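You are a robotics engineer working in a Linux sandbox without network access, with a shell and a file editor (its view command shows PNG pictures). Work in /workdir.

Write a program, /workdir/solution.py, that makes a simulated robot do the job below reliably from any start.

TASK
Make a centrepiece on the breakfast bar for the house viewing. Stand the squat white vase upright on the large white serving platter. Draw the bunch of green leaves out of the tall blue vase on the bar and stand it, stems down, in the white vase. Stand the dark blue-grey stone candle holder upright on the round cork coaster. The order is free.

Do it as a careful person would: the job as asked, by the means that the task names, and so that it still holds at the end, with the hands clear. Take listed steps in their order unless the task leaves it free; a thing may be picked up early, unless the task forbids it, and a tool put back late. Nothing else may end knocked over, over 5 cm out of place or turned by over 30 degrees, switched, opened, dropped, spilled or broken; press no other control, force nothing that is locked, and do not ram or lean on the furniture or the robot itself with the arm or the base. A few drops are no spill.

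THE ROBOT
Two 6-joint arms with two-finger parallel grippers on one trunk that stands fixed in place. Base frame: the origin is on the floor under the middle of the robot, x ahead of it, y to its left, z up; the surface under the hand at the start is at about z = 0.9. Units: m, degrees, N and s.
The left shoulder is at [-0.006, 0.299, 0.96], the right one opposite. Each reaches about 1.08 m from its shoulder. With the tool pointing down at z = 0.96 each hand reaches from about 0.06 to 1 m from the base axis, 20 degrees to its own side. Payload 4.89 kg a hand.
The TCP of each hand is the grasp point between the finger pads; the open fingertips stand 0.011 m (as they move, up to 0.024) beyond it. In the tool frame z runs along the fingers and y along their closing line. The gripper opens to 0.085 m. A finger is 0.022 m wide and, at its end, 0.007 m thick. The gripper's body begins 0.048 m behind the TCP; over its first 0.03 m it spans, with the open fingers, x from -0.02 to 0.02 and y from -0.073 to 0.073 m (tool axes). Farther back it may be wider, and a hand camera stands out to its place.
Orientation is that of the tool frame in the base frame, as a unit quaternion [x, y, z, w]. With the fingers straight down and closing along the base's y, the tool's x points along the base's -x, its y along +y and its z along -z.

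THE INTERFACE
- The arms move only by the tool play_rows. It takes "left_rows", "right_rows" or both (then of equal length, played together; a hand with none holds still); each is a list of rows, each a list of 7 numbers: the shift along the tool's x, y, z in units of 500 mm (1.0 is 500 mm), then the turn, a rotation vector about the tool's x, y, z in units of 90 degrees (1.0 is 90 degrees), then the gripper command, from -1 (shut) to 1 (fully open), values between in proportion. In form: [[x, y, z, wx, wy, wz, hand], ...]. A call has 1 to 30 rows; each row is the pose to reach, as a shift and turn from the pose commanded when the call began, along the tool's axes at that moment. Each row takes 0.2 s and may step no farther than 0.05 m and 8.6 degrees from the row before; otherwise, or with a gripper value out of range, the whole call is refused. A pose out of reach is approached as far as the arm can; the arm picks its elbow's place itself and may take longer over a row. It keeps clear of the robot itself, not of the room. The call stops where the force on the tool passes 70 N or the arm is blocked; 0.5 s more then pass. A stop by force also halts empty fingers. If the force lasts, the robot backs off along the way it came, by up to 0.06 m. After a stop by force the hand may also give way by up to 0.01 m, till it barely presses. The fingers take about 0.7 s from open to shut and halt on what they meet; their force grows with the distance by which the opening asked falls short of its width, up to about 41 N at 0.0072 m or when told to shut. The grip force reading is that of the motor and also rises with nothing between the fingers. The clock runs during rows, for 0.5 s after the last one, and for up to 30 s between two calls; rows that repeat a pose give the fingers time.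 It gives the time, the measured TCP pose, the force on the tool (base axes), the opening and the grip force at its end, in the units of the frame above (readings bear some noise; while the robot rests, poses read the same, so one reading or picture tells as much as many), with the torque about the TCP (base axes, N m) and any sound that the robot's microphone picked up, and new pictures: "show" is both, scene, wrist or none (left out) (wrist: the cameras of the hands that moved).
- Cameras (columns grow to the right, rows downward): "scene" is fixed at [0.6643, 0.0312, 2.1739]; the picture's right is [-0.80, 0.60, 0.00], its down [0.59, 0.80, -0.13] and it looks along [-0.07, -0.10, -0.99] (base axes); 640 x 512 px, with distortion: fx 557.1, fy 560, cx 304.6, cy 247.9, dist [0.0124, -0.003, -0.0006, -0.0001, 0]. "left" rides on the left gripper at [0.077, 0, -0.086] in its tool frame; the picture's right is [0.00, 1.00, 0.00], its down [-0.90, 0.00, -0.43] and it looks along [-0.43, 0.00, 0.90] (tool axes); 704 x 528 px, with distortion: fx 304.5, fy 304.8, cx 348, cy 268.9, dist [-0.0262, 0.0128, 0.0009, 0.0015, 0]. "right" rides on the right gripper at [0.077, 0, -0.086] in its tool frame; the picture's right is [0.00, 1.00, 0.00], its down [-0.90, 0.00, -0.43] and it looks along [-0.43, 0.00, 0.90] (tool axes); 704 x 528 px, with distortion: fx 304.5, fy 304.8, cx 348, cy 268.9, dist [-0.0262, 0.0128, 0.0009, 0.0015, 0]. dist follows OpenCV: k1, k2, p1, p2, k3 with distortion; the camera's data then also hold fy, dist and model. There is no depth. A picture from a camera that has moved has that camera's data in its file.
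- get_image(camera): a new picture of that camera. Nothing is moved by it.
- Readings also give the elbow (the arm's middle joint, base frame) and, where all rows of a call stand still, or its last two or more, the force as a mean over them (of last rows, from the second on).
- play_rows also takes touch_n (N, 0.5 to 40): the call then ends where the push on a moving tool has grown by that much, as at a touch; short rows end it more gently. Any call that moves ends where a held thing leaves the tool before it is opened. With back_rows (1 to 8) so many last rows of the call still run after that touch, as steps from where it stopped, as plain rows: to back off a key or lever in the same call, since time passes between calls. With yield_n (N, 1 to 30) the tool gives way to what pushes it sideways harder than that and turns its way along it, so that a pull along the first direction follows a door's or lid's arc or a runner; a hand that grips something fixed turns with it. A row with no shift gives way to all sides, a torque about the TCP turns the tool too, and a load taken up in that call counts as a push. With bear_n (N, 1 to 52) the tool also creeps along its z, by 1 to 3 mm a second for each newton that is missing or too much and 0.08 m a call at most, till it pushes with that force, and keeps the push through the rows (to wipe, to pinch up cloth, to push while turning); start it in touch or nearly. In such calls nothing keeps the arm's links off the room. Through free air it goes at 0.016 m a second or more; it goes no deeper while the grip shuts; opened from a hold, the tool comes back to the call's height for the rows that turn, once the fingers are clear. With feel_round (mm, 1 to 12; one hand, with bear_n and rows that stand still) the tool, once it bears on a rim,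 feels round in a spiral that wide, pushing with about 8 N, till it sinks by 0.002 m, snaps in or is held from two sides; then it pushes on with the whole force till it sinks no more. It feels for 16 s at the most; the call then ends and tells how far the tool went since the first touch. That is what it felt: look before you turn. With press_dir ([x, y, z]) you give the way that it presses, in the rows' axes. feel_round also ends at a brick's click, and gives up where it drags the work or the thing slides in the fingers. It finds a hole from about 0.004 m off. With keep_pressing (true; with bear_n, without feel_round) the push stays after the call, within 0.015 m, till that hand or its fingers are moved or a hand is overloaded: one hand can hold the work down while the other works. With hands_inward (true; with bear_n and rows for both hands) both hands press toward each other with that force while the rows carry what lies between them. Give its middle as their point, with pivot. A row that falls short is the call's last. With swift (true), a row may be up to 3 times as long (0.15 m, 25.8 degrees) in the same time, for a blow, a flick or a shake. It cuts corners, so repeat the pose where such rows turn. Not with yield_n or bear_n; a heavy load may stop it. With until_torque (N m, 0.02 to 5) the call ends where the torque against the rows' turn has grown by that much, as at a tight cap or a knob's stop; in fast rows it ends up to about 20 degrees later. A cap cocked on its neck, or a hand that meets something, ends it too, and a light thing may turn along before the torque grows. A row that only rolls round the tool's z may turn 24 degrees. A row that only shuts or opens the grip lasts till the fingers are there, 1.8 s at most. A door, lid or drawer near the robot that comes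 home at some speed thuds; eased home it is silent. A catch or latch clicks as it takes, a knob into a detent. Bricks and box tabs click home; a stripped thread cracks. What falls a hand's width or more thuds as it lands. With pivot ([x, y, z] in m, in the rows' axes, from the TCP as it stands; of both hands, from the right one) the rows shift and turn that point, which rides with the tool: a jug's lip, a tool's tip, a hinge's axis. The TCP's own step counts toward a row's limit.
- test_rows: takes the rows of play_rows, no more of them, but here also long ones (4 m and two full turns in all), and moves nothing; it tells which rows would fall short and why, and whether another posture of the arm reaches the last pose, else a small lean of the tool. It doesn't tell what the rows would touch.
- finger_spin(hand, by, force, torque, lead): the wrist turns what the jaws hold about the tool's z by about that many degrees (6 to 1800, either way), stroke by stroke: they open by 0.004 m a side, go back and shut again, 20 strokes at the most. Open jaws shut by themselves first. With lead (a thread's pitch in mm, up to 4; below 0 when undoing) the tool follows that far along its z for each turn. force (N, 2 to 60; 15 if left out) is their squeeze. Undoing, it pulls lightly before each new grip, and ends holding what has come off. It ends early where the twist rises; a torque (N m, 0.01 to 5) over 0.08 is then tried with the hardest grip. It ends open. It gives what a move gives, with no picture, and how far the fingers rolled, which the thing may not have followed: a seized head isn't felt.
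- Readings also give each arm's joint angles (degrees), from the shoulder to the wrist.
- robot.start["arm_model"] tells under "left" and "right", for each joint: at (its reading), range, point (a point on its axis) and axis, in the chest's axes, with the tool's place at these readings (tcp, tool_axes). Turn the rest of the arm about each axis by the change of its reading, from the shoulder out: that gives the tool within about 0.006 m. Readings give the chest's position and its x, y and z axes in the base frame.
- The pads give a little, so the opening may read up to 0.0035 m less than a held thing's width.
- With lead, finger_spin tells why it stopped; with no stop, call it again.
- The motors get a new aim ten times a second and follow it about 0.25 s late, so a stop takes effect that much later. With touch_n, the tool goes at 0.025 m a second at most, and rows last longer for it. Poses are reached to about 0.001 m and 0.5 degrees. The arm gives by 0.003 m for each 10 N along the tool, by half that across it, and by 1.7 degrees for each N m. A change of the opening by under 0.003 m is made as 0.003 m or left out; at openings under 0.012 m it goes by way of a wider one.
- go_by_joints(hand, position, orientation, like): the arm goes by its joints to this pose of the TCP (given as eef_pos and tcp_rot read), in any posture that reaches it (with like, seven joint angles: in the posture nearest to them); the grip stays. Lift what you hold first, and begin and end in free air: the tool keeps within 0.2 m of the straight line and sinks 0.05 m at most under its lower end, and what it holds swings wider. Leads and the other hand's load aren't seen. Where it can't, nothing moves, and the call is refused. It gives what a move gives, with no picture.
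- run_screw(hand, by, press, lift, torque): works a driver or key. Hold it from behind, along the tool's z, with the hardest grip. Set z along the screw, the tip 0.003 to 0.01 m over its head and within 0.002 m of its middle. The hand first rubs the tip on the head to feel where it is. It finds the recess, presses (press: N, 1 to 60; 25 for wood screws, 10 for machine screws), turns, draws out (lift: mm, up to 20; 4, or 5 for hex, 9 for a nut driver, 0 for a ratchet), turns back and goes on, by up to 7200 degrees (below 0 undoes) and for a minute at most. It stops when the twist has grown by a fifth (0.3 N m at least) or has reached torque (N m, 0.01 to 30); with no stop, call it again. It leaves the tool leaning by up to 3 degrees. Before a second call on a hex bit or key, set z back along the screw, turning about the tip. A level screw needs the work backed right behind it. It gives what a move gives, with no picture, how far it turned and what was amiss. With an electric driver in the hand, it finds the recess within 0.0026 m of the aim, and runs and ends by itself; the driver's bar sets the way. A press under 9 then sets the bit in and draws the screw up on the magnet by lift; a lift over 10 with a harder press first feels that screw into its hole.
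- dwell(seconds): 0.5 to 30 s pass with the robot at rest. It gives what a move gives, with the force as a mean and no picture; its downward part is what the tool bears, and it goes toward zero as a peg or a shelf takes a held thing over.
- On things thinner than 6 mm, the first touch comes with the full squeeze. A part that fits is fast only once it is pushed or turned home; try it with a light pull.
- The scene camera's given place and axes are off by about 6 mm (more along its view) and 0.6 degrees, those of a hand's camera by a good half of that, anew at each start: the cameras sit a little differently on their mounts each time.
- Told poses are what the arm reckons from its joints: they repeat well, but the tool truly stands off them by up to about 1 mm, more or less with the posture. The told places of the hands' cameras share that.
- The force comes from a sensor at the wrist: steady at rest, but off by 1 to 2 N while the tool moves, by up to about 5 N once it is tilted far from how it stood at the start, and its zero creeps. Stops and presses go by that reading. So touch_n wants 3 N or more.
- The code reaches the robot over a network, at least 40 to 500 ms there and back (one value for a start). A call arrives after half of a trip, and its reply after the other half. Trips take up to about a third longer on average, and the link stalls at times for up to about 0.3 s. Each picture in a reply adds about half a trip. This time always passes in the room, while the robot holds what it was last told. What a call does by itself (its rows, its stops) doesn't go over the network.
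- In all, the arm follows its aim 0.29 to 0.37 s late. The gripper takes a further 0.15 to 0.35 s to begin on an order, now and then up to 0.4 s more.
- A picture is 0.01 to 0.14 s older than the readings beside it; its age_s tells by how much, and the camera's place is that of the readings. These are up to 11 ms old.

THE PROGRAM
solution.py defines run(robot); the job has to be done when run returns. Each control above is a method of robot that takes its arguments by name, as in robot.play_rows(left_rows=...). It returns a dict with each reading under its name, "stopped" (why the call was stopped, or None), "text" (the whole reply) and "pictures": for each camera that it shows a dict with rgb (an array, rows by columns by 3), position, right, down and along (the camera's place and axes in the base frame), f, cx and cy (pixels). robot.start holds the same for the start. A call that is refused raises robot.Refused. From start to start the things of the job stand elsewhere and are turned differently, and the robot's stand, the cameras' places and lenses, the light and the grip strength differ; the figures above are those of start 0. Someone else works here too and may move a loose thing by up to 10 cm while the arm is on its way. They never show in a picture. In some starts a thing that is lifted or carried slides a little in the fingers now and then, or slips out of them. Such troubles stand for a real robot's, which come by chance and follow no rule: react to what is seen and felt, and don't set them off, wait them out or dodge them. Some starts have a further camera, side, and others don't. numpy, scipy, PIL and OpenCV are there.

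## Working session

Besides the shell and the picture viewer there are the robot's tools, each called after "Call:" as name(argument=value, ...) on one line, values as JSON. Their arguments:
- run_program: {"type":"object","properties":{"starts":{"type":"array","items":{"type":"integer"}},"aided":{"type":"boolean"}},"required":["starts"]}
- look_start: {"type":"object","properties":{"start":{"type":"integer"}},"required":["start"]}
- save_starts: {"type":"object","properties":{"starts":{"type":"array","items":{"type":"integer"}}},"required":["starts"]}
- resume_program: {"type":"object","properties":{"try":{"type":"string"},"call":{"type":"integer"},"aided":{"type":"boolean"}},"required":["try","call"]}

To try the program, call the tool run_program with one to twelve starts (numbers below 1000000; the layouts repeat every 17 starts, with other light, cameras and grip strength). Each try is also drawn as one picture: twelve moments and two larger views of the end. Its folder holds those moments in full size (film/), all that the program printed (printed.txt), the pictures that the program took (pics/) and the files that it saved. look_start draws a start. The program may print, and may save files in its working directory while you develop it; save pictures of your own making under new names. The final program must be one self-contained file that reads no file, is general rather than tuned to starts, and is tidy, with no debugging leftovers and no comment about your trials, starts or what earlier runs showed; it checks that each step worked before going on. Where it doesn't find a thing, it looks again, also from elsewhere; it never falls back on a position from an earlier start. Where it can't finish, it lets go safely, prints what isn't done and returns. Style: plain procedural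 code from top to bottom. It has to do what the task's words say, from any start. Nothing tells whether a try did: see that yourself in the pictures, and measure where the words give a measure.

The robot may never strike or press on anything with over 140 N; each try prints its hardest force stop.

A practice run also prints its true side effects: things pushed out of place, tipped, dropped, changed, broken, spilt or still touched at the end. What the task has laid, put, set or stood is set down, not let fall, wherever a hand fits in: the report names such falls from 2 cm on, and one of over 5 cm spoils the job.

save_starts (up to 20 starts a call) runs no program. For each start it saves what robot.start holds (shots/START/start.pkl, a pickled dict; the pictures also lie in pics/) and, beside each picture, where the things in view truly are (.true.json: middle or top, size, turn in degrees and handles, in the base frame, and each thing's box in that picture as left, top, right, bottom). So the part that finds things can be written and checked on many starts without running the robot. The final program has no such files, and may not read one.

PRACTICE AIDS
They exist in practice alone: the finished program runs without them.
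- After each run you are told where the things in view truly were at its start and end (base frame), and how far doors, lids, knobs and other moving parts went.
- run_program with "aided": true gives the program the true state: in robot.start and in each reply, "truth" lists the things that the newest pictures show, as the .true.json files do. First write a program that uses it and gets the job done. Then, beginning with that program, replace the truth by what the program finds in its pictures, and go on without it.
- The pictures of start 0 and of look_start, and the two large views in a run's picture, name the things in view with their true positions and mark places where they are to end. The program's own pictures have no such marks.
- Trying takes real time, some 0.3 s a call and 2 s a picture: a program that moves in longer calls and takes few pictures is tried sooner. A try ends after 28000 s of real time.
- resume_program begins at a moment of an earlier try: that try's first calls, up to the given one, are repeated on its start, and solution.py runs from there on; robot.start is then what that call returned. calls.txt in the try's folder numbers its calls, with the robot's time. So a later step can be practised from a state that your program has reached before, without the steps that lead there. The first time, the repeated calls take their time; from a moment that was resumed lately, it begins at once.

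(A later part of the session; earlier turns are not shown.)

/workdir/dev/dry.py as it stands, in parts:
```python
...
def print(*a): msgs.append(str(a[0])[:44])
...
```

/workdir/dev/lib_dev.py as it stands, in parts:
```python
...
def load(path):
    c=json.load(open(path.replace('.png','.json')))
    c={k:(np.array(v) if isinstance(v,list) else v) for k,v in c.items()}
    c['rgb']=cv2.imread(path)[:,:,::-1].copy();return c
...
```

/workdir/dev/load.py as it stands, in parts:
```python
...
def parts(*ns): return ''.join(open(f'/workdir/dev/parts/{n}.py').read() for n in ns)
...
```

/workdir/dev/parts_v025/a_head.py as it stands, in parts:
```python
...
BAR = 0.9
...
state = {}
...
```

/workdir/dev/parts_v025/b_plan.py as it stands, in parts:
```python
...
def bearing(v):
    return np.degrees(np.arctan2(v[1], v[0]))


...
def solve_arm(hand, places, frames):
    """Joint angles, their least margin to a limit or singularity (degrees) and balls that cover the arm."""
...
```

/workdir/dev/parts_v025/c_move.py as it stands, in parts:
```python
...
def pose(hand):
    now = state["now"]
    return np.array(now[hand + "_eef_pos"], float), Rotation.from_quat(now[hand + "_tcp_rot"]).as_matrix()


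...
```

```bash
cd /workdir/dev; sed -n 331,600p parts/e_job.py; cat lg.sh; cat parts/z_wrap.py
```

```text
        ends = hovers(hand, name, pitch)
        if not ends:
            raise Trouble(f"the {target} has moved out of reach")
        hover = max(ends, key=lambda end: end[0] - turn_between(end[1], bearing(hover[1][:, 2])) / 100)[2]
    set_down(hand, name)


def righting(name, pitch, aside, swing):
    """Poses that take a lying thing near its top and tip it up onto its foot, a little way into the room that it took."""
    yaw, poses = state["lying"][name], []
    floor = state["at"][name] - foot_height(name, tipped(yaw)) * UP
    for done in np.linspace(0, 1, 7):
        turn = Rotation.from_rotvec(np.radians(swing) * done ** 2 * UP).as_matrix() @ tipped(yaw, 90 * (1 - done))
        foot = floor + foot_height(name, turn) * UP + done * (0.03 * heading(yaw) + 0.004 * UP)
        grip = GRIP_HEIGHT[name] * UP + GRIP_DEPTH[name] * heading(yaw + aside)
        poses.append((foot + turn @ grip, turn @ tool_frame(yaw + aside, pitch)))
    return poses


def plan_righting(name):
    """The best way to stand a lying thing up, as the hand and the angles for righting."""
    options, around = [], np.vstack([posts(name), (*state["at"][name][:2], 0.3, 0, BAR)])
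    for hand, pitch, aside, swing in product(SIDE, (0, 5, 10, 20, 30), (-45, -30, 0, 30, 45), (-60, 0, 60)):
        poses = righting(name, pitch, aside, swing)
        poses = [back(poses[0], 0.12)] + poses + [back(poses[-1], WITHDRAWAL)]
        gap, margin = clearance(hand, poses, around)
        if gap > 0:
            options.append((merit(gap, margin) - abs(aside) / 15 - abs(swing) / 60, hand, (pitch, aside, swing), poses))
    for _, hand, angles, poses in sorted(options, key=lambda option: -option[0])[:12]:
        if all(find_route(hand, lookout(hand), end, posts(name)) for end in (poses[0], poses[-1])):
            return hand, angles
    raise Trouble(f"no way found to stand the {name} up")


def stand_up(name):
    """Stand a thing that has tipped over on its foot again."""
    hand, angles = plan_righting(name)
    travel(hand, back(righting(name, *angles)[0], 0.12), posts(name))
    state["near"] = hand
    if not find_lying(name, look(hand), state["lying"][name] + np.arange(-12, 13, 3)):
        raise Trouble(f"the {name} is not to be seen where it lay")
    poses = righting(name, *angles)
    move(hand, [back(poses[0], 0.07), poses[0]], step=0.02, touch_n=5)
    take_hold(hand, name, heading(state["lying"][name]))
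    move(hand, poses[1:], step=0.015, turn=4)
    set_down(hand, name)


# ---------------------------------------------------------------- moving the bunch

BUNCH_GRIP = 0.24
BUNCH_YAWS = (4, 0, 7, 38)
# Where the foot of the bunch hangs, and balls that cover the bunch, in the tool frame.
BUNCH_FOOT = np.array([0.228, 0.0, 0.005])
BUNCH_BALLS = np.array([[0.2, 0, 0.01, 0.025], [0.14, 0, 0.02, 0.025], [0.06, 0, 0.03, 0.04], [-0.055, 0, 0.03, 0.1]])
VASE_HEIGHT = SHAPES["vase"][-1][1]


def draw_bunch(hand, yaw):
    """Pinch the bunch just over the rim of the tall vase and lift it out."""
    frame = tool_frame(yaw, 0)
    grasp = state["at"]["tall vase"] + BUNCH_GRIP * UP, frame
    travel(hand, back(grasp, 0.19), posts())
    grasp = check_place("tall vase", look("scene", "left", "right"), 0.02) + BUNCH_GRIP * UP, frame
    if clearance(hand, [back(grasp, 0.19), back(grasp, 0.015)], posts("bunch", "tall vase"))[0] < 0:
        raise Trouble("the way to the bunch is not clear")
    state["near"] = hand
    state["draw tries"] += 1
    move(hand, [back(grasp, 0.09)], step=0.025)
    play(hand, [back(grasp, 0.01)], step=0.015, touch_n=3)
    shut(hand)
    if not 0.052 < opening(hand) < 0.08:
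        raise Trouble("the fingers did not close round the whole bunch")
    grasp, width = pose(hand), opening(hand)
    for height, away in ((0.05, 0), (0.17, 0.005)):
        if play(hand, [raised(back(grasp, away), height)], step=0.02) or opening(hand) < width - 0.012:
            if opening(hand) > EMPTY:
                play(hand, [grasp], step=0.01, touch_n=3)
            raise Trouble("the bunch has slipped in the tall vase")
    state.update(held=(hand, "bunch"), near=None, foot=BUNCH_FOOT, axis=UP @ frame)
    state["load"][hand] = BUNCH_BALLS
    del state["at"]["bunch"]
    move_with_bunch(hand, [raised(back(grasp, away), 0.28) for away in (0.02, 0.08)], step=0.02)


def move_with_bunch(hand, poses, **options):
    """Move through the poses; go on after the bunch has swung in the fingers, but not after it has left them."""
    for where in poses:
        stopped = play(hand, [where], **options)
        if opening(hand) < EMPTY:
            raise Trouble("the bunch has slipped out of the fingers")
        if stopped and "left the tool" not in stopped:
            raise Trouble(f"the bunch was stopped: {stopped}")
        if stopped:
            move(hand, [where], **options)


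def side_views(hand, mouth):
    """Two poses from which the other hand's camera sees mouth and stem; each new try at the job takes another pair."""
    other, views = OTHER[hand], []
    for yaw in range(-170, 40, 10):
        frame = tool_frame(yaw, 35)
        view = mouth + 0.12 * UP - 0.28 * heading(yaw) - frame @ CAMERA_IN_TOOL, frame
        gap, margin = clearance(other, [view], posts())
        if gap > 0.015:
            views.append((merit(gap, margin), yaw, view))
    across = bearing(pose(hand)[1][:, 2]) - 90
    pairs = [(min(a[0], b[0]) - abs(turn_between(a[1], b[1]) - 70) / 30 - turn_between(b[1], across) / 30, a[2], b[2])
             for a in views for b in views
             if 40 <= turn_between(a[1], b[1]) <= 110 and clearance(other, [a[2], b[2]], posts())[0] > 0.01]
    pairs.sort(key=lambda pair: -pair[0])
    skip = 5 * state["stem tries"] % max(len(pairs), 1)
    for _, first, second in (pairs[skip:] + pairs[:skip])[:12]:
        if find_route(other, pose(other), first, posts()):
            return first, second
    raise Trouble("no room to look at the stem from two sides")


def crossing(eyes, points):
    """The point nearest to the lines of sight from the eyes through the points."""
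    across = [np.eye(3) - np.outer(way, way) for way in unit(np.array(points) - eyes)]
    return np.linalg.solve(sum(across), sum(a @ eye for a, eye in zip(across, eyes)))


def measure_stem(hand):
    """Note the foot and axis of the held stem, seen from two sides, and return the middle of the white vase's mouth."""
    pictures = []
    for view in side_views(hand, state["at"]["vase"] + VASE_HEIGHT * UP):
        travel(OTHER[hand], view, posts())
        pictures += look(OTHER[hand], arms_in_front=False)
    eyes = np.array([picture["position"] for picture in pictures])
    feet, axes, qualities = zip(*(sight_stem(picture, held_foot(hand) + 0.0575 * UP) for picture in pictures))
    if min(qualities) < 0.3:
        raise Trouble("the stem is not to be seen where it should be")
    place, frame = pose(hand)
    axis = unit(np.cross(*np.cross(feet - eyes, axes)))
    state.update(foot=(crossing(eyes, feet) - place) @ frame, axis=axis * np.sign(axis[2]) @ frame)
    return crossing(eyes, [check_place("vase", [picture], 0.03) + VASE_HEIGHT * UP for picture in pictures])


def hover_with_bunch(hand):
    """Bring the bunch over the white vase, from the side that leaves the arm the most room, also to tilt the hand."""
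    options = []
    for yaw in range(-40, 121, 5):
        frame = tool_frame(yaw, 0)
        hover = state["at"]["vase"] + (VASE_HEIGHT + 0.05) * UP - frame @ state["foot"], frame
        downs = [(hover[0] - (VASE_HEIGHT + 0.05) * UP, tool_frame(yaw, pitch)) for pitch in (0, -6, -12)]
        rooms = [clearance(hand, [hover, down, back(down, WITHDRAWAL)], posts("vase")) for down in downs]
        if rooms[0][0] > 0.004:
            options.append((sum(merit(*room) for room in rooms if room[0] > 0) - abs(yaw - 20) / 30, hover))
    for _, hover in sorted(options, key=lambda option: -option[0])[:8]:
        route = find_route(hand, pose(hand), raised(hover, 0.03), posts(), BUNCH_BALLS)
        if route:
            move_with_bunch(hand, route[1:] + [hover], step=0.025, turn=5)
            return
    raise Trouble("no clear route for the bunch")


def stand_bunch(hand):
    """Line the stem up with the white vase's mouth till a new look agrees, lower it in and leave it there."""
    state["stem tries"] += 1
    travel(OTHER[hand], lookout(OTHER[hand]), posts())
    hover_with_bunch(hand)
    for _ in range(5):
        mouth = measure_stem(hand)
        over, down = line_up(hand, mouth, (0.025, -VASE_HEIGHT), posts("vase"))
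        lined_up = norm((held_foot(hand) - mouth)[:2]) < 0.012 and norm(over[0] - pose(hand)[0]) < 0.025
        move_with_bunch(hand, [over], step=0.015, turn=3)
        if lined_up:
            play(hand, [down], step=0.01, touch_n=3)
            if norm(pose(hand)[0] - down[0]) < 0.05 or opening(hand) < EMPTY:
                let_go(hand)
                state["at"]["bunch"], state["near"] = state["at"]["vase"] + 0.006 * UP, hand
                return
            move_with_bunch(hand, [over], step=0.015)
    raise Trouble("the stem does not go into the white vase")


def lay_bunch_down(hand):
    """Lay the bunch on a free part of the bar."""
    travel(OTHER[hand], lookout(OTHER[hand]), posts())
    places = [(spot + 0.12 * UP, tool_frame(yaw, 90)) for spot in grid((0.4, -0.3), (0.7, 0.1), 0.1).reshape(-1, 3)
              for yaw in (0, 45, 90, 135) if among_things(spot - 0.2 * heading(yaw))]
    for place in sorted(places, key=lambda place: -clearance(hand, [place], posts(), BUNCH_BALLS)[0])[:5]:
        route = find_route(hand, pose(hand), place, posts(), BUNCH_BALLS)
        if route:
            move_with_bunch(hand, route[1:], step=0.02, turn=4)
            play(hand, [raised(place, -0.1)], step=0.01, touch_n=3)
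            let_go(hand)
            state["near"] = hand
            return
    raise Trouble("no room to lay the bunch down")


# ---------------------------------------------------------------- the job

STEPS = {"holder": "the candle holder on the coaster", "vase": "the white vase on the platter",
         "bunch": "the leaves in the white vase"}


def left_to_do():
    """The steps that are still open. What was seen close up to stand well may be measured more roughly later on."""
    steps = [name for name in TARGET
             if name in state["lying"] or off_target(name) > ON_TARGET[name] + 0.012 * (name in state["placed"])]
    state["placed"] = set(TARGET) - set(steps)
    return steps + ["bunch"] * (state["bunch in"] != "vase")


def next_step(steps):
    if state["lying"]:
        stand_up(min(state["lying"]))
        return
    plans = {name: plan_carry(name) for name in steps if name in TARGET}
    plans = {name: plan for name, plan in plans.items() if plan}
    if plans:
        name = "holder" if "holder" in plans and (plans["holder"][0] > 4 or "vase" not in plans) else "vase"
        carry(name, *plans[name][1:])
    elif "vase" not in steps and state["bunch in"] == "tall vase":
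        draw_bunch("right", BUNCH_YAWS[state["draw tries"] % len(BUNCH_YAWS)])
    else:
        raise Trouble("no way found to go on")


def free_hands(place_bunch):
    """Put down what is held and draw the hand back."""
    hand, name = state["held"] or (state["near"], None)
    if name:
        shut(hand)
    if name in TARGET:
        state["at"].update(dict.fromkeys(carried(name), np.append(held_foot(hand)[:2], BAR)))
    if name == "bunch" and opening(hand) > EMPTY:
        place_bunch(hand)
    elif name in TARGET and (opening(hand) > EMPTY or bears_weight(hand)):
        set_down(hand, name)
    elif hand and state["grip"][hand] < 1:
        let_go(hand)
    withdraw()


def run(robot):
    start = robot.start
    shoulders = {hand: np.add(start["chest position"], start["arm_model"][hand]["point"][0]) for hand in SIDE}
    state.update({"robot": robot, "now": start, "shoulder": shoulders, "at": {}, "bar tone": {}, "wall corner": None,
                  "clutter": [], "grip": dict.fromkeys(SIDE, 1), "load": dict.fromkeys(SIDE), "held": None, "near": None,
                  "draw tries": 0, "stem tries": -1, "placed": set()})
    for camera in ("scene", "left", "right"):
        prepare(start["pictures"][camera], camera)
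    steps = list(STEPS)
    for _ in range(12):
        try:
            free_hands(stand_bunch)
            survey()
            steps = left_to_do()
            if not steps:
                print("The centrepiece is done.")
                return
            next_step(steps)
        except (Trouble, robot.Refused) as trouble:
            print(trouble)
    try:
        free_hands(lay_bunch_down)
    except (Trouble, robot.Refused) as trouble:
        print(trouble)
    print("Not done, or not seen to be done: " + "; ".join(STEPS[step] for step in steps))
#!/bin/bash
# lg.sh run_folder [from_call [count]]
awk -v a="${2:-0}" '($1+0>=a && $1 ~ /^[0-9]+$/){f=1} f||a==0' /workdir/runs/$1/log.txt | grep -v get_image | sed 's/ *true /  T /;s/stone candle //;s/squat //;s/serving //;s/leaf //;s/ play / /;s/, / /g;s/stopped in row [0-9]* ([a-z]* hand): /STOP /;s/the force on the tool changed.*/touch/;s/; the commanded.*//' | cut -c1-${W:-150} | head -n ${3:-200}

import time as _time, pickle as _pickle, traceback as _tb
_LOG=open('log.txt','w')
def log(*a): print(*a,file=_LOG,flush=True)
_KEEP={'squat vase':'vase','stone candle holder':'holder','serving platter':'platter','coaster':'coaster','leaf bunch':'bunch','tall vase':'tall vase','tealight':'tealight'}
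_T={}
class _Proxy:
    def __init__(s,r): s.r=r;s.start=r.start;s.Refused=r.Refused;s.n=0;s.t={};s.all={};s.note(r.start)
    def note(s,r):
        s.all[s.n]={k:v for k,v in r.items() if k not in ('pictures',)}
        for t in r.get('truth',[]):
            if 'centre' in t and t['name'] in _KEEP:
                v=(t['centre'],t.get('yaw'),t.get('tilt'));_T[_KEEP[t['name']]]=np.array(t['centre'])
                if s.t.get(t['name'])!=v: s.t[t['name']]=v;log('      true',t['name'],*v,t['foot_top_z'][0])
    def __getattr__(s,name):
        def f(**k):
            s.n+=1
            try: r=getattr(s.r,name)(**k)
            except Exception as e: log(s.n,name,'EXC',e);raise
            h=k.get('hand') or ('left' if 'left_rows' in k else 'right' if 'right_rows' in k else None)
            if name=='get_image': log(s.n,name,k['camera'])
            elif h and h+'_eef_pos' in r:
                extra=[l for l in r['text'].split('\n') if not l.startswith(('left','right','time','chest'))]
                log(s.n,round(r['time_s'],1),name[:4],h,len(k.get(h+'_rows',[])),r[h+'_eef_pos'],'F',r[h+'_ft_force'],'w',r[h+'_width'],r[h+'_grip_force'],k.get('show',''),'touch' if 'touch_n' in k else '',' '.join(extra)[:100])
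            else: log(s.n,name,r.get('time_s'),r.get('left_ft_force'),r.get('right_ft_force'))
            s.note(r)
            return r
        return f
def _mm(v): return (np.array(v)*1000).round().astype(int).tolist()
def _hook(name,say):
    f=globals()[name]
    def g(*a,**k):
        old=state.get('fits',[]);state['fits']=[];r=f(*a,**k)
        try:
            t=say(r,*a)
            if t: log('   #',name,t)
        except Exception as e: log('   #',name,'?',repr(e))
        state['fits']=old[-200:]+state['fits'];return r
    globals()[name]=g
_fit=fit
def fit(*a,**k):
    r=_fit(*a,**k);state.setdefault('fits',[]).append(r);return r
_hook('find_lying',lambda r,n,*a:f"{r} {_mm(state['at'][n])} {state['lying']} q {max(x[1] for x in state['fits']):.2f}")
_hook('locate',lambda r,n,P,*a:None if len(a)>2 and a[2][2,2]<0.5 else f"{n} {_mm(r[0])} err {_mm((r[0]-_T[n])[:2]) if n in _T else ''} q {r[1]:.2f} {[round(float(x[1]),2) for x in state['fits']]}")
_hook('check_hold',lambda r,h,n:f"foot {_mm(held_foot(h))} tilt {np.degrees(np.arccos((pose(h)[1]@state['axis'])[2])):.0f} err {_mm(held_foot(h)+pose(h)[1]@state['axis']*(0.062 if n=='holder' else 0.088)-_T[n]) if n in _T else ''}")
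_hook('map_foliage',lambda r,*a:f"{_mm(r[0][r[1].argmax()])} {r[1].max():.2f}")
_hook('sight_stem',lambda r,*a:f"{_mm(r[0])} {r[1].round(2)} {r[2]:.2f}")
_hook('measure_stem',lambda r,h:f"foot {_mm(held_foot(h))} axis {(pose(h)[1]@state['axis']).round(3)} mouth {_mm(r)} intool {_mm(state['foot'])}")
_hook('plan_carry',lambda r,n:f"{n} {r[0]:.1f} {r[1]} p{r[2]} y{bearing(r[3][1][:,2]):.0f} y{bearing(r[4][1][:,2]):.0f}" if r else f'{n} NONE')
_hook('plan_righting',lambda r,n:str(r))
_hook('find_surroundings',lambda r,*a:f"err {_mm(state['wall corner']-_T['bunch'][:2]-[0.085,0.145]) if 'bunch' in _T else _mm(state['wall corner']-state['at']['tall vase'][:2]-[0.077,0.156])}")
_print=print
def print(*a,**k):
    _print(*(a if 'file' in k else [str(x).replace('the ','')[:48] for x in a]),**k)
    if 'file' not in k: _print('   !!',*a,file=_LOG,flush=True)
_run=run
def run(robot):
    p=_Proxy(robot)
    try: _run(p)
    except BaseException:
        log(_tb.format_exc());print('CRASH')
        for c in ('scene','left','right'): p.get_image(camera=c)
    _pickle.dump(p.all,open('replies.pkl','wb'))
    log('cpu',_time.process_time())
```

```bash
cd /workdir; grep -l "leant" runs/*/log.txt runs/*/printed.txt runs/*/calls.txt 2>/dev/null | head -30; ls runs/025_start125; W=220 dev/lg.sh 025_start125 100 30; cat dev/load.py; cat dev/dry.py
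```

```text
runs/005_start0/log.txt
runs/005_start11/log.txt
runs/019_start40/log.txt
runs/019_start41/log.txt
runs/020_start45/log.txt
runs/022_start110/log.txt
runs/025_start125/log.txt
calls.txt
film
film.png
log.txt
pics
printed.txt
replies.pkl
solution.py
100 171.0 left 11 [0.4939 0.0744 1.2142] F [-0.3 -0.8 0.6] w 0.0853 0.0   
  T bunch [0.615 -0.038 1.316] -93.0 14 1.115
102 174.2 left 11 [0.6583 0.1024 1.2152] F [-0.1 -1.5 0.9] w 0.0853 0.1   
   # sight_stem [597 -58 1131] [0.1  0.09 0.99] 0.44
   # sight_stem [575 -44 1136] [ 0.22 -0.08  0.97] 0.44
   # locate vase [604 -54 906] err [3 -4] q 0.38 [0.38]
   # locate vase [600 -51 906] err [-1 -1] q 0.38 [0.38]
   # measure_stem foot [579 -36 1138] axis [ 0.227 -0.062  0.972] mouth [601 -50 1083] intool [221 20 -16]
104 177.5 right 7 [0.5683 -0.0542 1.3282] F [4.7 -2.4 5.4] w 0.0644 32.2   
  T bunch [0.595 -0.041 1.289] -92.0 0 1.104
105 180.9 left 13 [0.4745 0.0561 1.2152] F [0.0 -1.0 0.1] w 0.0853 0.0   
  T bunch [0.595 -0.041 1.289] -92.0 1 1.104
107 184.8 left 13 [0.6568 0.1036 1.215] F [-0.2 -1.5 0.5] w 0.0853 0.2   
   # sight_stem [599 -51 1106] [0.01 0.01 1.  ] 0.45
   # sight_stem [599 -50 1106] [ 0.02 -0.01  1.  ] 0.47
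   # locate vase [605 -54 906] err [4 -4] q 0.35 [0.35]
   # locate vase [601 -51 905] err [0 -1] q 0.39 [0.39]
   # measure_stem foot [598 -51 1106] axis [ 0.023 -0.005  1.   ] mouth [601 -50 1083] intool [223 20 -18]
109 187.0 right 2 [0.5658 -0.0525 1.3297] F [4.3 -2.2 4.7] w 0.0644 31.7   
  T bunch [0.593 -0.04 1.291] -92.0 1 1.106
110 195.7 right 23 [0.5658 -0.0521 1.1386] F [3.5 -1.9 5.3] w 0.0603 34.8  touch STOP touch
  T vase [0.602 -0.051 0.993] -59.0 1 0.905
  T bunch [0.597 -0.042 1.106] -94.0 5 0.914
111 197.5 right 2 [0.5659 -0.0521 1.1385] F [4.0 -2.5 5.8] w 0.0847 0.1   
  T vase [0.601 -0.05 0.993] -59.0 0 0.905
  T bunch [0.596 -0.04 1.104] -92.0 3 0.914
112 199.3 right 7 [0.4868 -0.0613 1.1229] F [4.1 -2.9 6.3] w 0.0847 0.0   the right forearm leant on something up to 35 N stops so far: 1 STOP the 
   !! the right hand was stopped: STOP the arm was blocked
113 203.3 left 16 [0.4194 0.38 1.3804] F [0.1 -0.7 -0.9] w 0.0853 0.0   stops so far: 1
114 208.1 right 20 [0.4188 -0.3805 1.3787] F [0.5 -1.3 1.3] w 0.0847 0.2   stops so far: 1
import pickle,json,glob,sys,time
def parts(*ns): return ''.join(open(f'/workdir/dev/parts/{n}.py').read() for n in ns)
NAMES={'vase':'squat vase','holder':'stone candle holder','platter':'serving platter','coaster':'coaster','bunch':'leaf bunch','tall':'tall vase'}
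def shot(s):
    import numpy as np
    d=pickle.load(open(f'/workdir/shots/{s}/start.pkl','rb'));T={}
    for t in json.load(open(f'/workdir/shots/{s}/pics/000_scene.true.json'))['things']:
        for k,n in NAMES.items():
            if t['name']==n: T[k]=np.array(t['centre'][:2]+[t['foot_top_z'][0]])
    T['tall']=T['bunch']+[0.008,-0.011,-0.006]
    return d,T
def pic(png):
    import numpy as np,cv2
    c=json.load(open(png[:-4]+'.json'))
    c={k:(np.array(v,float) if isinstance(v,list) else v) for k,v in c.items()}
    c['rgb']=cv2.imread(png)[:,:,::-1].copy();c['file']=png;c['name']=png[:-4].split('_')[-1]
    return c
def run_pics(run):
    """[(png, call, truth{name:(centre,yaw,tilt,foot z)}, widths)] from log.txt"""
    import re,numpy as np
    files=sorted(glob.glob(f'/workdir/runs/{run}/pics/*.png'));out=[];T={};W={'left':0.085,'right':0.085};pend=[];call=0;i=3
    files=[f for f in files if 'side' not in f];pend=[(f,0) for f in files[:3]]
    def flush():
        for f,c in pend: out.append((f,c,dict(T),dict(W)))
        pend.clear()
    for l in open(f'/workdir/runs/{run}/log.txt'):
        m=re.match(r'\s+true (.*) (\[.*\]) (\S+) (\S+) (\S+)',l)
        if m:
            for k,n in NAMES.items():
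                if n==m[1]: T[k]=(np.array(eval(m[2])),eval(m[3]),eval(m[4]),float(m[5]))
            continue
        m=re.match(r'(\d+) ',l)
        if not m: continue
        flush();call=int(m[1])
        w=re.search(r'(left|right) \d+ \[.* w (\S+) ',l)
        if w: W[w[1]]=float(w[2])
        n=1 if ('get_image' in l or ' wrist ' in l) else 2 if ' both ' in l else 3 if ' both3 ' in l else 0
        pend+=[(f,call) for f in files[i:i+n]];i+=n
    flush()
    assert len(files)-2<=i<=len(files),(run,i,len(files))
    return out
def base(t):
    import numpy as np
    return np.array([t[0][0],t[0][1],t[3]])
def replay(run,G,want=lambda f,c:True):
    """yields prepared pictures of a run that has replies.pkl, with truth"""
    import numpy as np
    R=pickle.load(open(f'/workdir/runs/{run}/replies.pkl','rb'));d=R[0];st=G['state']
    st.update(shoulder={h:np.array(d['chest position'])+d['arm_model'][h]['point'][0] for h in ('left','right')},load={'left':None,'right':None});st['bar tone']={}
    for f,c,T,W in run_pics(run):
        if c>0 and not want(f,c): continue
        st['now']=R[max(k for k in R if k<=c and 'left_eef_pos' in R[k])]
        p=pic(f);p=G['prepare'](p,p['name'])
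        if want(f,c): yield p,c,T,W
"""dry.py seeds: kinematic dry run of the job code with fake perception on the 17 layouts"""
import sys,os; sys.path.insert(0,'/workdir/dev')
from load import *
exec(parts('a_head','b_plan','c_move','d_see','e_job'))
RING=[0,0]
class R:
    class Refused(Exception): pass
def setpose(h,w): state['now'][h+'_eef_pos']=w[0].copy();state['now'][h+'_tcp_rot']=Rotation.from_matrix(w[1]).as_quat()
def play(hand,poses,step=0.04,turn=7,touch_n=0):
    touch_n=touch_n==3
    pl,fr=sample_path([pose(hand)]+poses,0.02,5);q,m,_,_=solve_arm(hand,pl,fr)
    if m.min()<-1.5: msgs.append(f'LIMIT {hand} {q[m.argmin()].round()}')
    C=np.array([[-.04,.75,.045,0,1.0],[-.07,.69,.02,0,.99],[-.04,.9,.045,0,1.0],[-.086,1.02,.05,0,.99],[.17,.85,.08,0,1.06],[.13,.75,.02,0,1.03],[.12,1.15,.11,0,1.15]]);C[:,:2]+=TR['tall vase'][:2]
    _,_,ab,ar=solve_arm(hand,pl,fr);tb,tr=hand_balls(pl,fr,state['load'][hand]);wc=state['wall corner'];state['wall corner']=None
    g=gap_to_room(np.concatenate([ab,tb],1),np.r_[ar,tr],C);state['wall corner']=wc
    if g<0.012: msgs.append(f'CLUTTER {hand} {g:.3f} {state["held"]}')
    if state['held'] and state['held'][1]=='holder':
        r=norm((pl-TR['platter'])[:,:2]);RING[0]+=((r>.055)&(r<.165))[1:]@norm(np.diff(pl,axis=0));RING[1]+=norm(np.diff(pl,axis=0)).sum()
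        if pl[:,0].min()<TR['tall vase'][0]-0.47 or pl[:,1].min()<TR['tall vase'][1]-0.06: msgs.append('EDGE')
    w=poses[-1];held=state['held']
    if touch_n and held and held[1] in TARGET: w=np.append(w[0][:2],BAR+0.006+GRIP_HEIGHT[held[1]]),w[1]
    elif touch_n and not held: w=back(w,0.012)
    setpose(hand,w);n[0]+=1;return 'touch' if touch_n else None
def set_grip(hand,*c):
    state['grip'][hand]=c[-1]
    if c[-1]==-1:
        k=min(('vase','holder','bunch'),key=lambda k:norm(pose(hand)[0]-TR[k]-GRIP_HEIGHT.get(k,0.24)*UP));G[0]=k
        state['now'][hand+'_width']={'vase':0.054,'holder':0.067,'bunch':0.068}[k];state['now'][hand+'_ft_force']=[0,0,-5]
    else:
        if G[0]=='bunch': TR['bunch']=TR['vase']+0.006*UP
        elif G[0]: TR[G[0]]=pose(hand)[0]-GRIP_HEIGHT[G[0]]*UP
        G[0]=None;state['now'][hand+'_width']=0.085;state['now'][hand+'_ft_force']=[0,0,0]
def look(*cams,**k): return [{'position':pose(c)[0]+pose(c)[1]@CAMERA_IN_TOOL if c in SIDE else np.zeros(3)} for c in cams]
def prepare(*a,**k): pass
def hide(p,*a): return p
def noise(s=0.004): return np.append(rng.normal(size=2)*s,0)
def locate_near(name,*a):
    if name==mv[0] and state['near']:
        for _ in range(200):
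            p=TR[name]+rng.uniform(0.05,0.1)*heading(rng.uniform(0,360));r=POSTS[name][0][0]
            if gap_to_room((p+0.012*UP)[None],np.array([r]),posts(name,'bunch'))>0.01 and p[1]>TR['tall vase'][1]-0.09: TR[name]=p;break
        mv[0]=None
    return TR[name]+noise(0.003),1
def follow(b,p,n,foot,axis,ahead): return foot,axis
def find_all(P,found):
    for k in POSTS: state['at'][k]=TR[k]+noise();found.add(k)
    state['bunch in']='vase' if norm(TR['bunch']-TR['vase'])<0.05 else 'tall vase'
CL=list(pickle.load(open('/tmp/clut.pkl','rb')).values())
def find_surroundings(P): state['clutter']=[(*(c+TR['tall vase'][:2]),0.025,BAR,BAR+0.13) for c in CL[rng.integers(len(CL))] if all(norm(c+TR['tall vase'][:2]-TR[n][:2])>POSTS[n][0][0]+0.04 for n in POSTS)];state['wall corner']=(TR['tall vase']+noise(0.007))[:2]+[0.073,0.156]
def sight_stem(p,m):
    pl,fr=pose('right');ax=fr@Rotation.from_rotvec(np.radians(tilt)).apply([-1,0,0]);return pl+fr@[0,0,0.02]-0.228*ax,ax,1
def print(*a): msgs.append(str(a[0])[:44])
import builtins
for seed in range(int(sys.argv[1]),int(sys.argv[2])):
  for s in range(17):
    rng=np.random.default_rng(seed*100+s);d,TR=shot(s);TR['tall vase']=TR.pop('tall');msgs=[];G=[None];n=[0];state.clear()
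    mv=[None if seed==0 else rng.choice(['vase','holder'])];m0=mv[0];tilt=[rng.normal()*3,-rng.uniform(2,15),0]
    R.start=dict(d,pictures=dict.fromkeys(('scene','left','right')));t=time.time();run(R)
    msgs=[m for m in msgs if 'has moved' not in m]
    if msgs!=['The centrepiece is done.'] or time.time()-t>25: builtins.print(seed,s,m0,n[0],round(time.time()-t),list(dict.fromkeys(msgs)),{k:TR[k][:2].round(3).tolist() for k in ('vase','holder')},flush=True)
  builtins.print('seed',seed,'over',flush=True)
builtins.print('ring share',RING[0]/RING[1])
```

```bash
cd /workdir; for r in 019_start40 019_start41 020_start45 022_start110 025_start125 005_start0 005_start11; do echo == $r; grep -B4 -A1 "leant" runs/$r/log.txt | grep -v get_image | cut -c1-230; done; tail -5 runs/025_start125/printed.txt
```

```text
== 019_start40
98 180.4 play right 23 [0.5729, -0.0523, 1.1434] F [0.5, -1.3, -2.6] w 0.0616 33.0  touch stopped in row 21 (right hand): the force on the tool changed by as much as was asked; the commanded
      true leaf bunch [0.598, -0.041, 1.107] -93.0 3 0.918
99 182.1 play right 2 [0.5727, -0.0525, 1.1442] F [-0.2, -1.6, -2.3] w 0.0851 0.0   
      true leaf bunch [0.599, -0.04, 1.105] -92.0 3 0.915
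100 184.3 play right 7 [0.4671, -0.0642, 1.1205] F [0.3, -1.2, -1.6] w 0.0851 0.0   the right forearm leant on something, up to 23 N
102 188.7 play left 16 [0.4194, 0.38, 1.3798] F [-1.5, -0.1, -0.1] w 0.0851 0.1   the right forearm leant on something, up to 27 N
103 192.3 play right 14 [0.4204, -0.3789, 1.3795] F [0.0, 0.8, 0.2] w 0.0851 0.1   the right forearm leant on something, up to 23 N
== 019_start41
      true leaf bunch [0.488, 0.086, 1.105] -77.0 2 0.918
103 201.2 play right 2 [0.4635, 0.0672, 1.1387] F [-1.0, -1.2, 1.0] w 0.0853 0.1   
      true squat vase [0.494, 0.08, 0.993] 58.0 0 0.905
      true leaf bunch [0.487, 0.087, 1.104] -76.0 1 0.918
104 203.6 play right 7 [0.3647, 0.0276, 1.1187] F [-0.7, 0.4, 0.9] w 0.0853 0.0   the right forearm leant on something, up to 57 N hardest press of base, trunk or arm so far: 57 N
106 207.1 play left 11 [0.4198, 0.379, 1.3802] F [1.4, -0.4, -0.1] w 0.0853 0.0   the right forearm leant on something, up to 58 N hardest press of base, trunk or arm so far: 58 N
107 211.0 play right 15 [0.4222, -0.3758, 1.38] F [-0.5, -0.3, 0.1] w 0.0853 0.1   the right forearm leant on something, up to 55 N hardest press of base, trunk or arm so far: 58 N
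== 020_start45
      true leaf bunch [0.69, 0.03, 1.106] -96.0 5 0.912
101 182.9 play right 2 [0.667, 0.0221, 1.1426] F [-0.2, -1.9, -1.9] w 0.0853 0.1   
      true squat vase [0.693, 0.022, 0.993] -87.0 0 0.905
      true leaf bunch [0.693, 0.03, 1.107] -103.0 11 0.904
102 185.1 play right 7 [0.5613, 0.009, 1.1225] F [0.5, -1.3, -2.4] w 0.0853 0.0   the right forearm leant on something, up to 51 N hardest press of base, trunk or arm so far: 49 N
104 189.1 play left 15 [0.42, 0.3802, 1.38] F [0.3, 0.2, 0.3] w 0.0853 0.0   the right forearm leant on something, up to 55 N hardest press of base, trunk or arm so far: 55 N
105 192.9 play right 15 [0.4217, -0.3765, 1.3776] F [0.3, -0.3, -0.5] w 0.0853 0.2   the right forearm leant on something, up to 52 N hardest press of base, trunk or arm so far: 55 N
== 022_start110
129 281.8 play right 23 [0.6762, 0.1405, 1.1371] F [2.5, 2.6, -0.8] w 0.0585 31.9  touch stopped in row 22 (right hand): the force on the tool changed by as much as was asked; the commanded
      true leaf bunch [0.7, 0.154, 1.105] -84.0 2 0.917
130 283.9 play right 2 [0.6774, 0.1403, 1.137] F [3.0, 2.2, -0.6] w 0.0853 0.0   
      true leaf bunch [0.7, 0.155, 1.105] -84.0 4 0.915
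131 286.4 play right 7 [0.5746, 0.1108, 1.1194] F [2.8, 1.8, -0.1] w 0.0853 0.1   the right forearm leant on something, up to 48 N hardest press of base, trunk or arm so far: 46 N
133 291.4 play left 15 [0.4191, 0.3801, 1.3801] F [0.2, -0.1, 0.3] w 0.0848 0.1   the right forearm leant on something, up to 48 N hardest press of base, trunk or arm so far: 48 N
134 295.9 play right 17 [0.4206, -0.3752, 1.378] F [1.5, 1.1, -0.2] w 0.0853 0.2   the right forearm leant on something, up to 45 N hardest press of base, trunk or arm so far: 48 N
== 025_start125
      true leaf bunch [0.597, -0.042, 1.106] -94.0 5 0.914
111 197.5 play right 2 [0.5659, -0.0521, 1.1385] F [4.0, -2.5, 5.8] w 0.0847 0.1   
      true squat vase [0.601, -0.05, 0.993] -59.0 0 0.905
      true leaf bunch [0.596, -0.04, 1.104] -92.0 3 0.914
112 199.3 play right 7 [0.4868, -0.0613, 1.1229] F [4.1, -2.9, 6.3] w 0.0847 0.0   the right forearm leant on something, up to 35 N stops so far: 1 stopped in row 7 (right hand): the 
   !! the right hand was stopped: stopped in row 7 (right hand): the arm was blocked; the commanded pose is now the measured one
== 005_start0
32 67.0 play left 2 [0.4182, 0.4052, 1.0022] F [2.2, 1.4, 0.5] w 0.0851 0.1   
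      true stone candle holder [0.418, 0.404, 0.968] -110.0 0 0.906
      true mug [0.72, 0.33, 0.947] -120.0 0 0.9
      true mug [0.73, 0.47, 0.947] -70.0 0 0.9
33 68.6 play left 7 [0.4087, 0.4291, 1.0214] F [2.6, 2.2, 0.5] w 0.0851 0.1 wrist  the left upper arm leant on something, up to 47 N hardest press of base, trunk or arm so far: 40 N stops so far: 1 stopped in row 4 (left hand): th
      true mug [0.72, 0.33, 0.947] -120.0 0 0.9
== 005_start11
      true stone candle holder [0.709, -0.253, 0.962] -70.0 0 0.9
      true stone candle holder [0.713, -0.241, 0.962] -71.0 0 0.9
23 38.4 play left 8 [0.6821, -0.2037, 1.0322] F [0.9, 1.5, 0.3] w 0.0851 0.0 wrist  
24 40.2 play left 5 [0.7127, -0.2415, 0.997] F [0.9, 1.9, 0.4] w 0.0851 0.0 wrist  the left forearm leant on something, up to 7 N
      true squat vase [0.721, 0.023, 0.993] -82.0 0 0.905
--
      true mug [0.73, 0.47, 0.947] -70.0 0 0.9
32 56.4 play left 2 [0.4137, 0.3879, 1.0028] F [0.3, 0.8, 0.5] w 0.0847 0.1   
      true mug [0.72, 0.33, 0.947] -120.0 0 0.9
      true mug [0.73, 0.47, 0.947] -70.0 0 0.9
33 57.8 play left 7 [0.4039, 0.4143, 1.0234] F [0.7, 0.8, 0.8] w 0.0851 0.0 wrist  the left upper arm leant on something, up to 20 N stops so far: 1 stopped in row 4 (left hand): the arm was blocked; the commanded pose is now the 
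      true mug [0.72, 0.33, 0.947] -120.0 0 0.9
right hand was stopped: stopped in row 7 (right 
The centrepiece is done.
```

```bash
cd /workdir; cat > dev/t42.py <<'E'
import sys; sys.path.insert(0,'/workdir/dev')
from load import *
exec(parts('a_head','b_plan','c_move','d_see','e_job'))
import re,glob
np.set_printoptions(precision=3,suppress=True,linewidth=200)
for run in ['019_start40','019_start41','020_start45','022_start110','025_start125']:
    R=pickle.load(open(f'/workdir/runs/{run}/replies.pkl','rb'));d=R[0]
    state.update(shoulder={h:np.array(d['chest position'])+d['arm_model'][h]['point'][0] for h in ('left','right')},load={'left':None,'right':None})
    for k,r in R.items():
        if 'leant' in r.get('text',''):
            print(run,k,[l for l in r['text'].split('\n') if 'leant' in l or 'STOP' in l or 'stopped' in l])
            for kk in (k-1,k):
                rr=R[max(j for j in R if j<=kk and 'left_eef_pos' in R[j])]
                state['now']=rr
                h='right' if 'right' in [l for l in r['text'].split('\n') if 'leant' in l][0] else 'left'
                p,f=pose(h);q,m,b,ra=solve_arm(h,p[None],f[None])
                print('  ',h,p,'yaw',round(bearing(f[:,2])),'pitch',round(-np.degrees(np.arcsin(f[2,2]))),'q',q[0].round(),rr[h+'_joint angles'])
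                print('   low',(b[0,:,2]-ra-BAR).round(3))
                if kk==k: print('   balls',b[0,9:].round(3).tolist())
E
python3 dev/t42.py
```

```text
019_start40 100 ['the right forearm leant on something, up to 23 N']
   right [ 0.573 -0.052  1.144] yaw 6 pitch -13 q [ 33.  33. 114. 251. 117. -12.] [33.3, 32.7, 0.0, 113.6, 251.3, 116.6, -11.7]
   low [0.071 0.143 0.214 0.286 0.358 0.358 0.304 0.239 0.174 0.109 0.031 0.046 0.022 0.095 0.13  0.153 0.164 0.176]
   right [ 0.467 -0.064  1.121] yaw 6 pitch -14 q [ 41.  31. 125. 262. 124. -14.] [41.5, 30.7, 0.0, 125.1, 262.3, 124.5, -14.3]
   low [ 0.073  0.146  0.219  0.292  0.365  0.365  0.306  0.235  0.163  0.092  0.008  0.023 -0.001  0.071  0.105  0.129  0.14   0.152]
   balls [[0.315, -0.187, 1.04], [0.338, -0.165, 0.968], [0.296, -0.117, 0.968], [0.257, -0.067, 0.954], [0.244, -0.079, 1.016], [0.219, -0.09, 1.06], [0.281, -0.083, 1.076], [0.33, -0.078, 1.087], [0.368, -0.074, 1.097]]
019_start40 102 ['the right forearm leant on something, up to 27 N']
   right [ 0.467 -0.064  1.121] yaw 6 pitch -14 q [ 41.  31. 125. 262. 124. -14.] [41.5, 30.7, 0.0, 125.1, 262.3, 124.5, -14.3]
   low [ 0.073  0.146  0.219  0.292  0.365  0.365  0.306  0.235  0.163  0.092  0.008  0.023 -0.001  0.071  0.105  0.129  0.14   0.152]
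   right [ 0.467 -0.064  1.121] yaw 6 pitch -14 q [ 42.  31. 125. 262. 125. -14.] [41.5, 30.7, 0.0, 125.0, 262.2, 124.5, -14.2]
   low [ 0.073  0.146  0.219  0.292  0.365  0.365  0.306  0.234  0.163  0.092  0.008  0.023 -0.001  0.071  0.105  0.129  0.14   0.152]
   balls [[0.315, -0.187, 1.04], [0.338, -0.164, 0.968], [0.296, -0.117, 0.968], [0.257, -0.067, 0.954], [0.244, -0.079, 1.016], [0.218, -0.09, 1.06], [0.281, -0.083, 1.076], [0.33, -0.078, 1.087], [0.368, -0.074, 1.097]]
019_start40 103 ['the right forearm leant on something, up to 23 N']
   right [ 0.467 -0.064  1.121] yaw 6 pitch -14 q [ 42.  31. 125. 262. 125. -14.] [41.5, 30.7, 0.0, 125.0, 262.2, 124.5, -14.2]
   low [ 0.073  0.146  0.219  0.292  0.365  0.365  0.306  0.234  0.163  0.092  0.008  0.023 -0.001  0.071  0.105  0.129  0.14   0.152]
   right [ 0.42  -0.379  1.379] yaw 20 pitch 68 q [-27. -24.  78.  69.  74. -45.] [-26.9, -24.0, 0.0, 78.2, 69.5, 74.2, -44.7]
   low [0.078 0.155 0.233 0.31  0.388 0.388 0.446 0.492 0.538 0.584 0.618 0.633 0.619 0.646 0.663 0.611 0.564 0.529]
   balls [[0.135, -0.452, 1.532], [0.192, -0.479, 1.578], [0.221, -0.423, 1.578], [0.237, -0.359, 1.574], [0.293, -0.388, 1.591], [0.33, -0.412, 1.618], [0.353, -0.403, 1.558], [0.371, -0.397, 1.511], [0.385, -0.392, 1.474]]
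019_start41 104 ['the right forearm leant on something, up to 57 N']
   right [0.464 0.067 1.139] yaw 21 pitch -13 q [ 48.  33. 114. 251. 117.  -8.] [48.1, 33.1, 0.0, 113.6, 250.9, 116.8, -8.3]
   low [0.071 0.142 0.214 0.285 0.356 0.356 0.303 0.237 0.172 0.106 0.029 0.044 0.019 0.092 0.127 0.15  0.161 0.171]
   right [0.365 0.028 1.119] yaw 20 pitch -13 q [ 56.  31. 125. 262. 125. -11.] [56.3, 30.7, 0.0, 125.1, 261.8, 124.9, -10.7]
   low [ 0.073  0.146  0.219  0.292  0.365  0.365  0.306  0.234  0.163  0.091  0.008  0.023 -0.001  0.071  0.106  0.128  0.14   0.151]
   balls [[0.248, -0.129, 1.039], [0.264, -0.102, 0.968], [0.212, -0.066, 0.968], [0.161, -0.028, 0.954], [0.151, -0.043, 1.016], [0.13, -0.059, 1.061], [0.189, -0.037, 1.075], [0.235, -0.02, 1.087], [0.271, -0.007, 1.096]]
019_start41 106 ['the right forearm leant on something, up to 58 N']
   right [0.365 0.028 1.119] yaw 20 pitch -13 q [ 56.  31. 125. 262. 125. -11.] [56.3, 30.7, 0.0, 125.1, 261.8, 124.9, -10.7]
   low [ 0.073  0.146  0.219  0.292  0.365  0.365  0.306  0.234  0.163  0.091  0.008  0.023 -0.001  0.071  0.106  0.128  0.14   0.151]
   right [0.365 0.028 1.119] yaw 20 pitch -13 q [ 56.  31. 125. 262. 125. -11.] [56.3, 30.7, 0.0, 125.0, 261.7, 124.9, -10.8]
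   low [ 0.073  0.146  0.219  0.292  0.365  0.365  0.306  0.234  0.163  0.091  0.008  0.023 -0.002  0.071  0.106  0.128  0.14   0.151]
   balls [[0.248, -0.129, 1.039], [0.264, -0.102, 0.968], [0.212, -0.067, 0.968], [0.161, -0.028, 0.953], [0.151, -0.043, 1.016], [0.13, -0.059, 1.061], [0.189, -0.037, 1.075], [0.235, -0.02, 1.087], [0.271, -0.007, 1.096]]
019_start41 107 ['the right forearm leant on something, up to 55 N']
   right [0.365 0.028 1.119] yaw 20 pitch -13 q [ 56.  31. 125. 262. 125. -11.] [56.3, 30.7, 0.0, 125.0, 261.7, 124.9, -10.8]
   low [ 0.073  0.146  0.219  0.292  0.365  0.365  0.306  0.234  0.163  0.091  0.008  0.023 -0.002  0.071  0.106  0.128  0.14   0.151]
   right [ 0.422 -0.376  1.38 ] yaw 20 pitch 68 q [-26. -24.  78.  70.  75. -44.] [-25.9, -23.7, 0.0, 78.0, 69.8, 74.7, -44.3]
   low [0.078 0.156 0.233 0.311 0.389 0.389 0.447 0.493 0.538 0.584 0.618 0.633 0.619 0.646 0.664 0.611 0.565 0.53 ]
   balls [[0.138, -0.452, 1.532], [0.196, -0.478, 1.578], [0.223, -0.421, 1.578], [0.238, -0.358, 1.574], [0.294, -0.385, 1.591], [0.333, -0.408, 1.619], [0.355, -0.4, 1.558], [0.373, -0.394, 1.512], [0.387, -0.389, 1.475]]
020_start45 102 ['the right forearm leant on something, up to 51 N']
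   right [0.667 0.022 1.143] yaw 6 pitch -14 q [ 34.  44.  91. 241. 118. -11.] [34.5, 43.8, 0.0, 91.3, 240.6, 117.8, -11.3]
   low [0.061 0.123 0.184 0.245 0.307 0.307 0.263 0.208 0.152 0.097 0.029 0.044 0.02  0.092 0.127 0.15  0.162 0.174]
   right [0.561 0.009 1.123] yaw 6 pitch -14 q [ 41.  40. 105. 252. 124. -13.] [40.6, 39.6, 0.0, 105.1, 251.8, 123.9, -13.3]
   low [ 0.065  0.131  0.196  0.262  0.327  0.327  0.275  0.211  0.147  0.083  0.007  0.022 -0.002  0.07   0.104  0.128  0.141  0.152]
   balls [[0.4, -0.121, 1.031], [0.433, -0.091, 0.967], [0.392, -0.042, 0.967], [0.354, 0.009, 0.953], [0.339, -0.004, 1.015], [0.313, -0.015, 1.059], [0.376, -0.009, 1.075], [0.424, -0.004, 1.088], [0.463, -0.0, 1.097]]
020_start45 104 ['the right forearm leant on something, up to 55 N']
   right [0.561 0.009 1.123] yaw 6 pitch -14 q [ 41.  40. 105. 252. 124. -13.] [40.6, 39.6, 0.0, 105.1, 251.8, 123.9, -13.3]
   low [ 0.065  0.131  0.196  0.262  0.327  0.327  0.275  0.211  0.147  0.083  0.007  0.022 -0.002  0.07   0.104  0.128  0.141  0.152]
   right [0.561 0.009 1.123] yaw 5 pitch -14 q [ 41.  40. 105. 252. 124. -13.] [40.6, 39.6, 0.0, 105.1, 251.8, 123.9, -13.3]
   low [ 0.065  0.131  0.196  0.262  0.327  0.327  0.275  0.211  0.147  0.083  0.007  0.022 -0.002  0.07   0.104  0.128  0.141  0.152]
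   balls [[0.399, -0.121, 1.031], [0.433, -0.09, 0.967], [0.392, -0.042, 0.967], [0.354, 0.009, 0.953], [0.339, -0.004, 1.015], [0.313, -0.015, 1.059], [0.376, -0.009, 1.075], [0.424, -0.004, 1.088], [0.463, -0.0, 1.097]]
020_start45 105 ['the right forearm leant on something, up to 52 N']
   right [0.561 0.009 1.123] yaw 5 pitch -14 q [ 41.  40. 105. 252. 124. -13.] [40.6, 39.6, 0.0, 105.1, 251.8, 123.9, -13.3]
   low [ 0.065  0.131  0.196  0.262  0.327  0.327  0.275  0.211  0.147  0.083  0.007  0.022 -0.002  0.07   0.104  0.128  0.141  0.152]
   right [ 0.422 -0.377  1.378] yaw 20 pitch 68 q [-26. -24.  78.  70.  75. -44.] [-26.2, -23.9, 0.0, 78.4, 69.9, 74.5, -44.5]
   low [0.078 0.155 0.233 0.311 0.389 0.389 0.446 0.492 0.537 0.583 0.616 0.631 0.617 0.644 0.661 0.609 0.563 0.527]
   balls [[0.137, -0.452, 1.531], [0.195, -0.479, 1.576], [0.223, -0.422, 1.576], [0.238, -0.358, 1.572], [0.295, -0.386, 1.589], [0.333, -0.409, 1.616], [0.355, -0.401, 1.556], [0.373, -0.394, 1.51], [0.386, -0.389, 1.472]]
022_start110 131 ['the right forearm leant on something, up to 48 N']
   right [0.677 0.14  1.137] yaw 15 pitch -13 q [ 40.  52.  76. 232. 115.  -4.] [39.9, 51.6, 0.0, 75.9, 231.6, 114.6, -4.6]
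   low [0.053 0.106 0.159 0.211 0.264 0.264 0.229 0.181 0.133 0.086 0.026 0.041 0.017 0.09  0.125 0.147 0.158 0.169]
   right [0.575 0.111 1.119] yaw 14 pitch -14 q [ 45.  45.  93. 244. 119.  -6.] [44.7, 45.3, 0.0, 92.9, 243.9, 119.4, -6.3]
   low [ 0.06   0.12   0.179  0.239  0.299  0.299  0.252  0.194  0.135  0.077  0.006  0.021 -0.003  0.069  0.104  0.127  0.139  0.15 ]
   balls [[0.419, -0.057, 1.025], [0.455, -0.019, 0.966], [0.411, 0.026, 0.966], [0.369, 0.074, 0.952], [0.356, 0.062, 1.014], [0.333, 0.049, 1.059], [0.394, 0.064, 1.074], [0.441, 0.077, 1.086], [0.479, 0.086, 1.095]]
022_start110 133 ['the right forearm leant on something, up to 48 N']
   right [0.575 0.111 1.119] yaw 14 pitch -14 q [ 45.  45.  93. 244. 119.  -6.] [44.7, 45.3, 0.0, 92.9, 243.9, 119.4, -6.3]
   low [ 0.06   0.12   0.179  0.239  0.299  0.299  0.252  0.194  0.135  0.077  0.006  0.021 -0.003  0.069  0.104  0.127  0.139  0.15 ]
   right [0.575 0.111 1.119] yaw 14 pitch -14 q [ 45.  45.  93. 244. 119.  -6.] [44.7, 45.3, 0.0, 92.9, 243.9, 119.4, -6.3]
   low [ 0.06   0.12   0.179  0.239  0.299  0.299  0.252  0.194  0.135  0.077  0.006  0.021 -0.003  0.069  0.104  0.127  0.139  0.15 ]
   balls [[0.419, -0.057, 1.025], [0.455, -0.019, 0.966], [0.411, 0.026, 0.966], [0.369, 0.074, 0.952], [0.356, 0.062, 1.014], [0.333, 0.049, 1.059], [0.394, 0.064, 1.074], [0.441, 0.077, 1.086], [0.478, 0.086, 1.095]]
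022_start110 134 ['the right forearm leant on something, up to 45 N']
   right [0.575 0.111 1.119] yaw 14 pitch -14 q [ 45.  45.  93. 244. 119.  -6.] [44.7, 45.3, 0.0, 92.9, 243.9, 119.4, -6.3]
   low [ 0.06   0.12   0.179  0.239  0.299  0.299  0.252  0.194  0.135  0.077  0.006  0.021 -0.003  0.069  0.104  0.127  0.139  0.15 ]
   right [ 0.421 -0.375  1.378] yaw 19 pitch 68 q [-26. -24.  79.  70.  75. -44.] [-25.7, -24.0, 0.0, 78.4, 70.1, 75.0, -43.5]
   low [0.078 0.155 0.233 0.311 0.388 0.388 0.446 0.491 0.537 0.582 0.616 0.631 0.617 0.644 0.662 0.61  0.563 0.528]
   balls [[0.136, -0.451, 1.53], [0.195, -0.477, 1.576], [0.222, -0.42, 1.576], [0.237, -0.356, 1.572], [0.293, -0.384, 1.589], [0.331, -0.406, 1.617], [0.354, -0.398, 1.557], [0.371, -0.392, 1.51], [0.385, -0.388, 1.473]]
025_start125 112 ['the right forearm leant on something, up to 35 N', 'stopped in row 7 (right hand): the arm was blocked; the commanded pose is now the measured one']
   right [ 0.566 -0.052  1.139] yaw 6 pitch -14 q [ 34.  33. 114. 253. 117. -12.] [33.9, 33.3, 0.0, 114.2, 253.0, 117.1, -12.4]
   low [0.071 0.142 0.213 0.284 0.355 0.355 0.301 0.235 0.169 0.102 0.024 0.039 0.015 0.088 0.122 0.146 0.158 0.169]
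   right [ 0.487 -0.061  1.123] yaw 6 pitch -14 q [ 40.  31. 123. 261. 122. -14.] [39.6, 31.4, 0.0, 123.1, 261.0, 122.5, -14.2]
   low [ 0.072  0.145  0.217  0.29   0.362  0.362  0.304  0.233  0.162  0.091  0.009  0.024 -0.001  0.072  0.106  0.13   0.142  0.153]
   balls [[0.331, -0.188, 1.039], [0.356, -0.166, 0.969], [0.316, -0.117, 0.969], [0.279, -0.065, 0.954], [0.264, -0.077, 1.017], [0.239, -0.087, 1.061], [0.302, -0.081, 1.077], [0.35, -0.076, 1.089], [0.388, -0.072, 1.098]]
```

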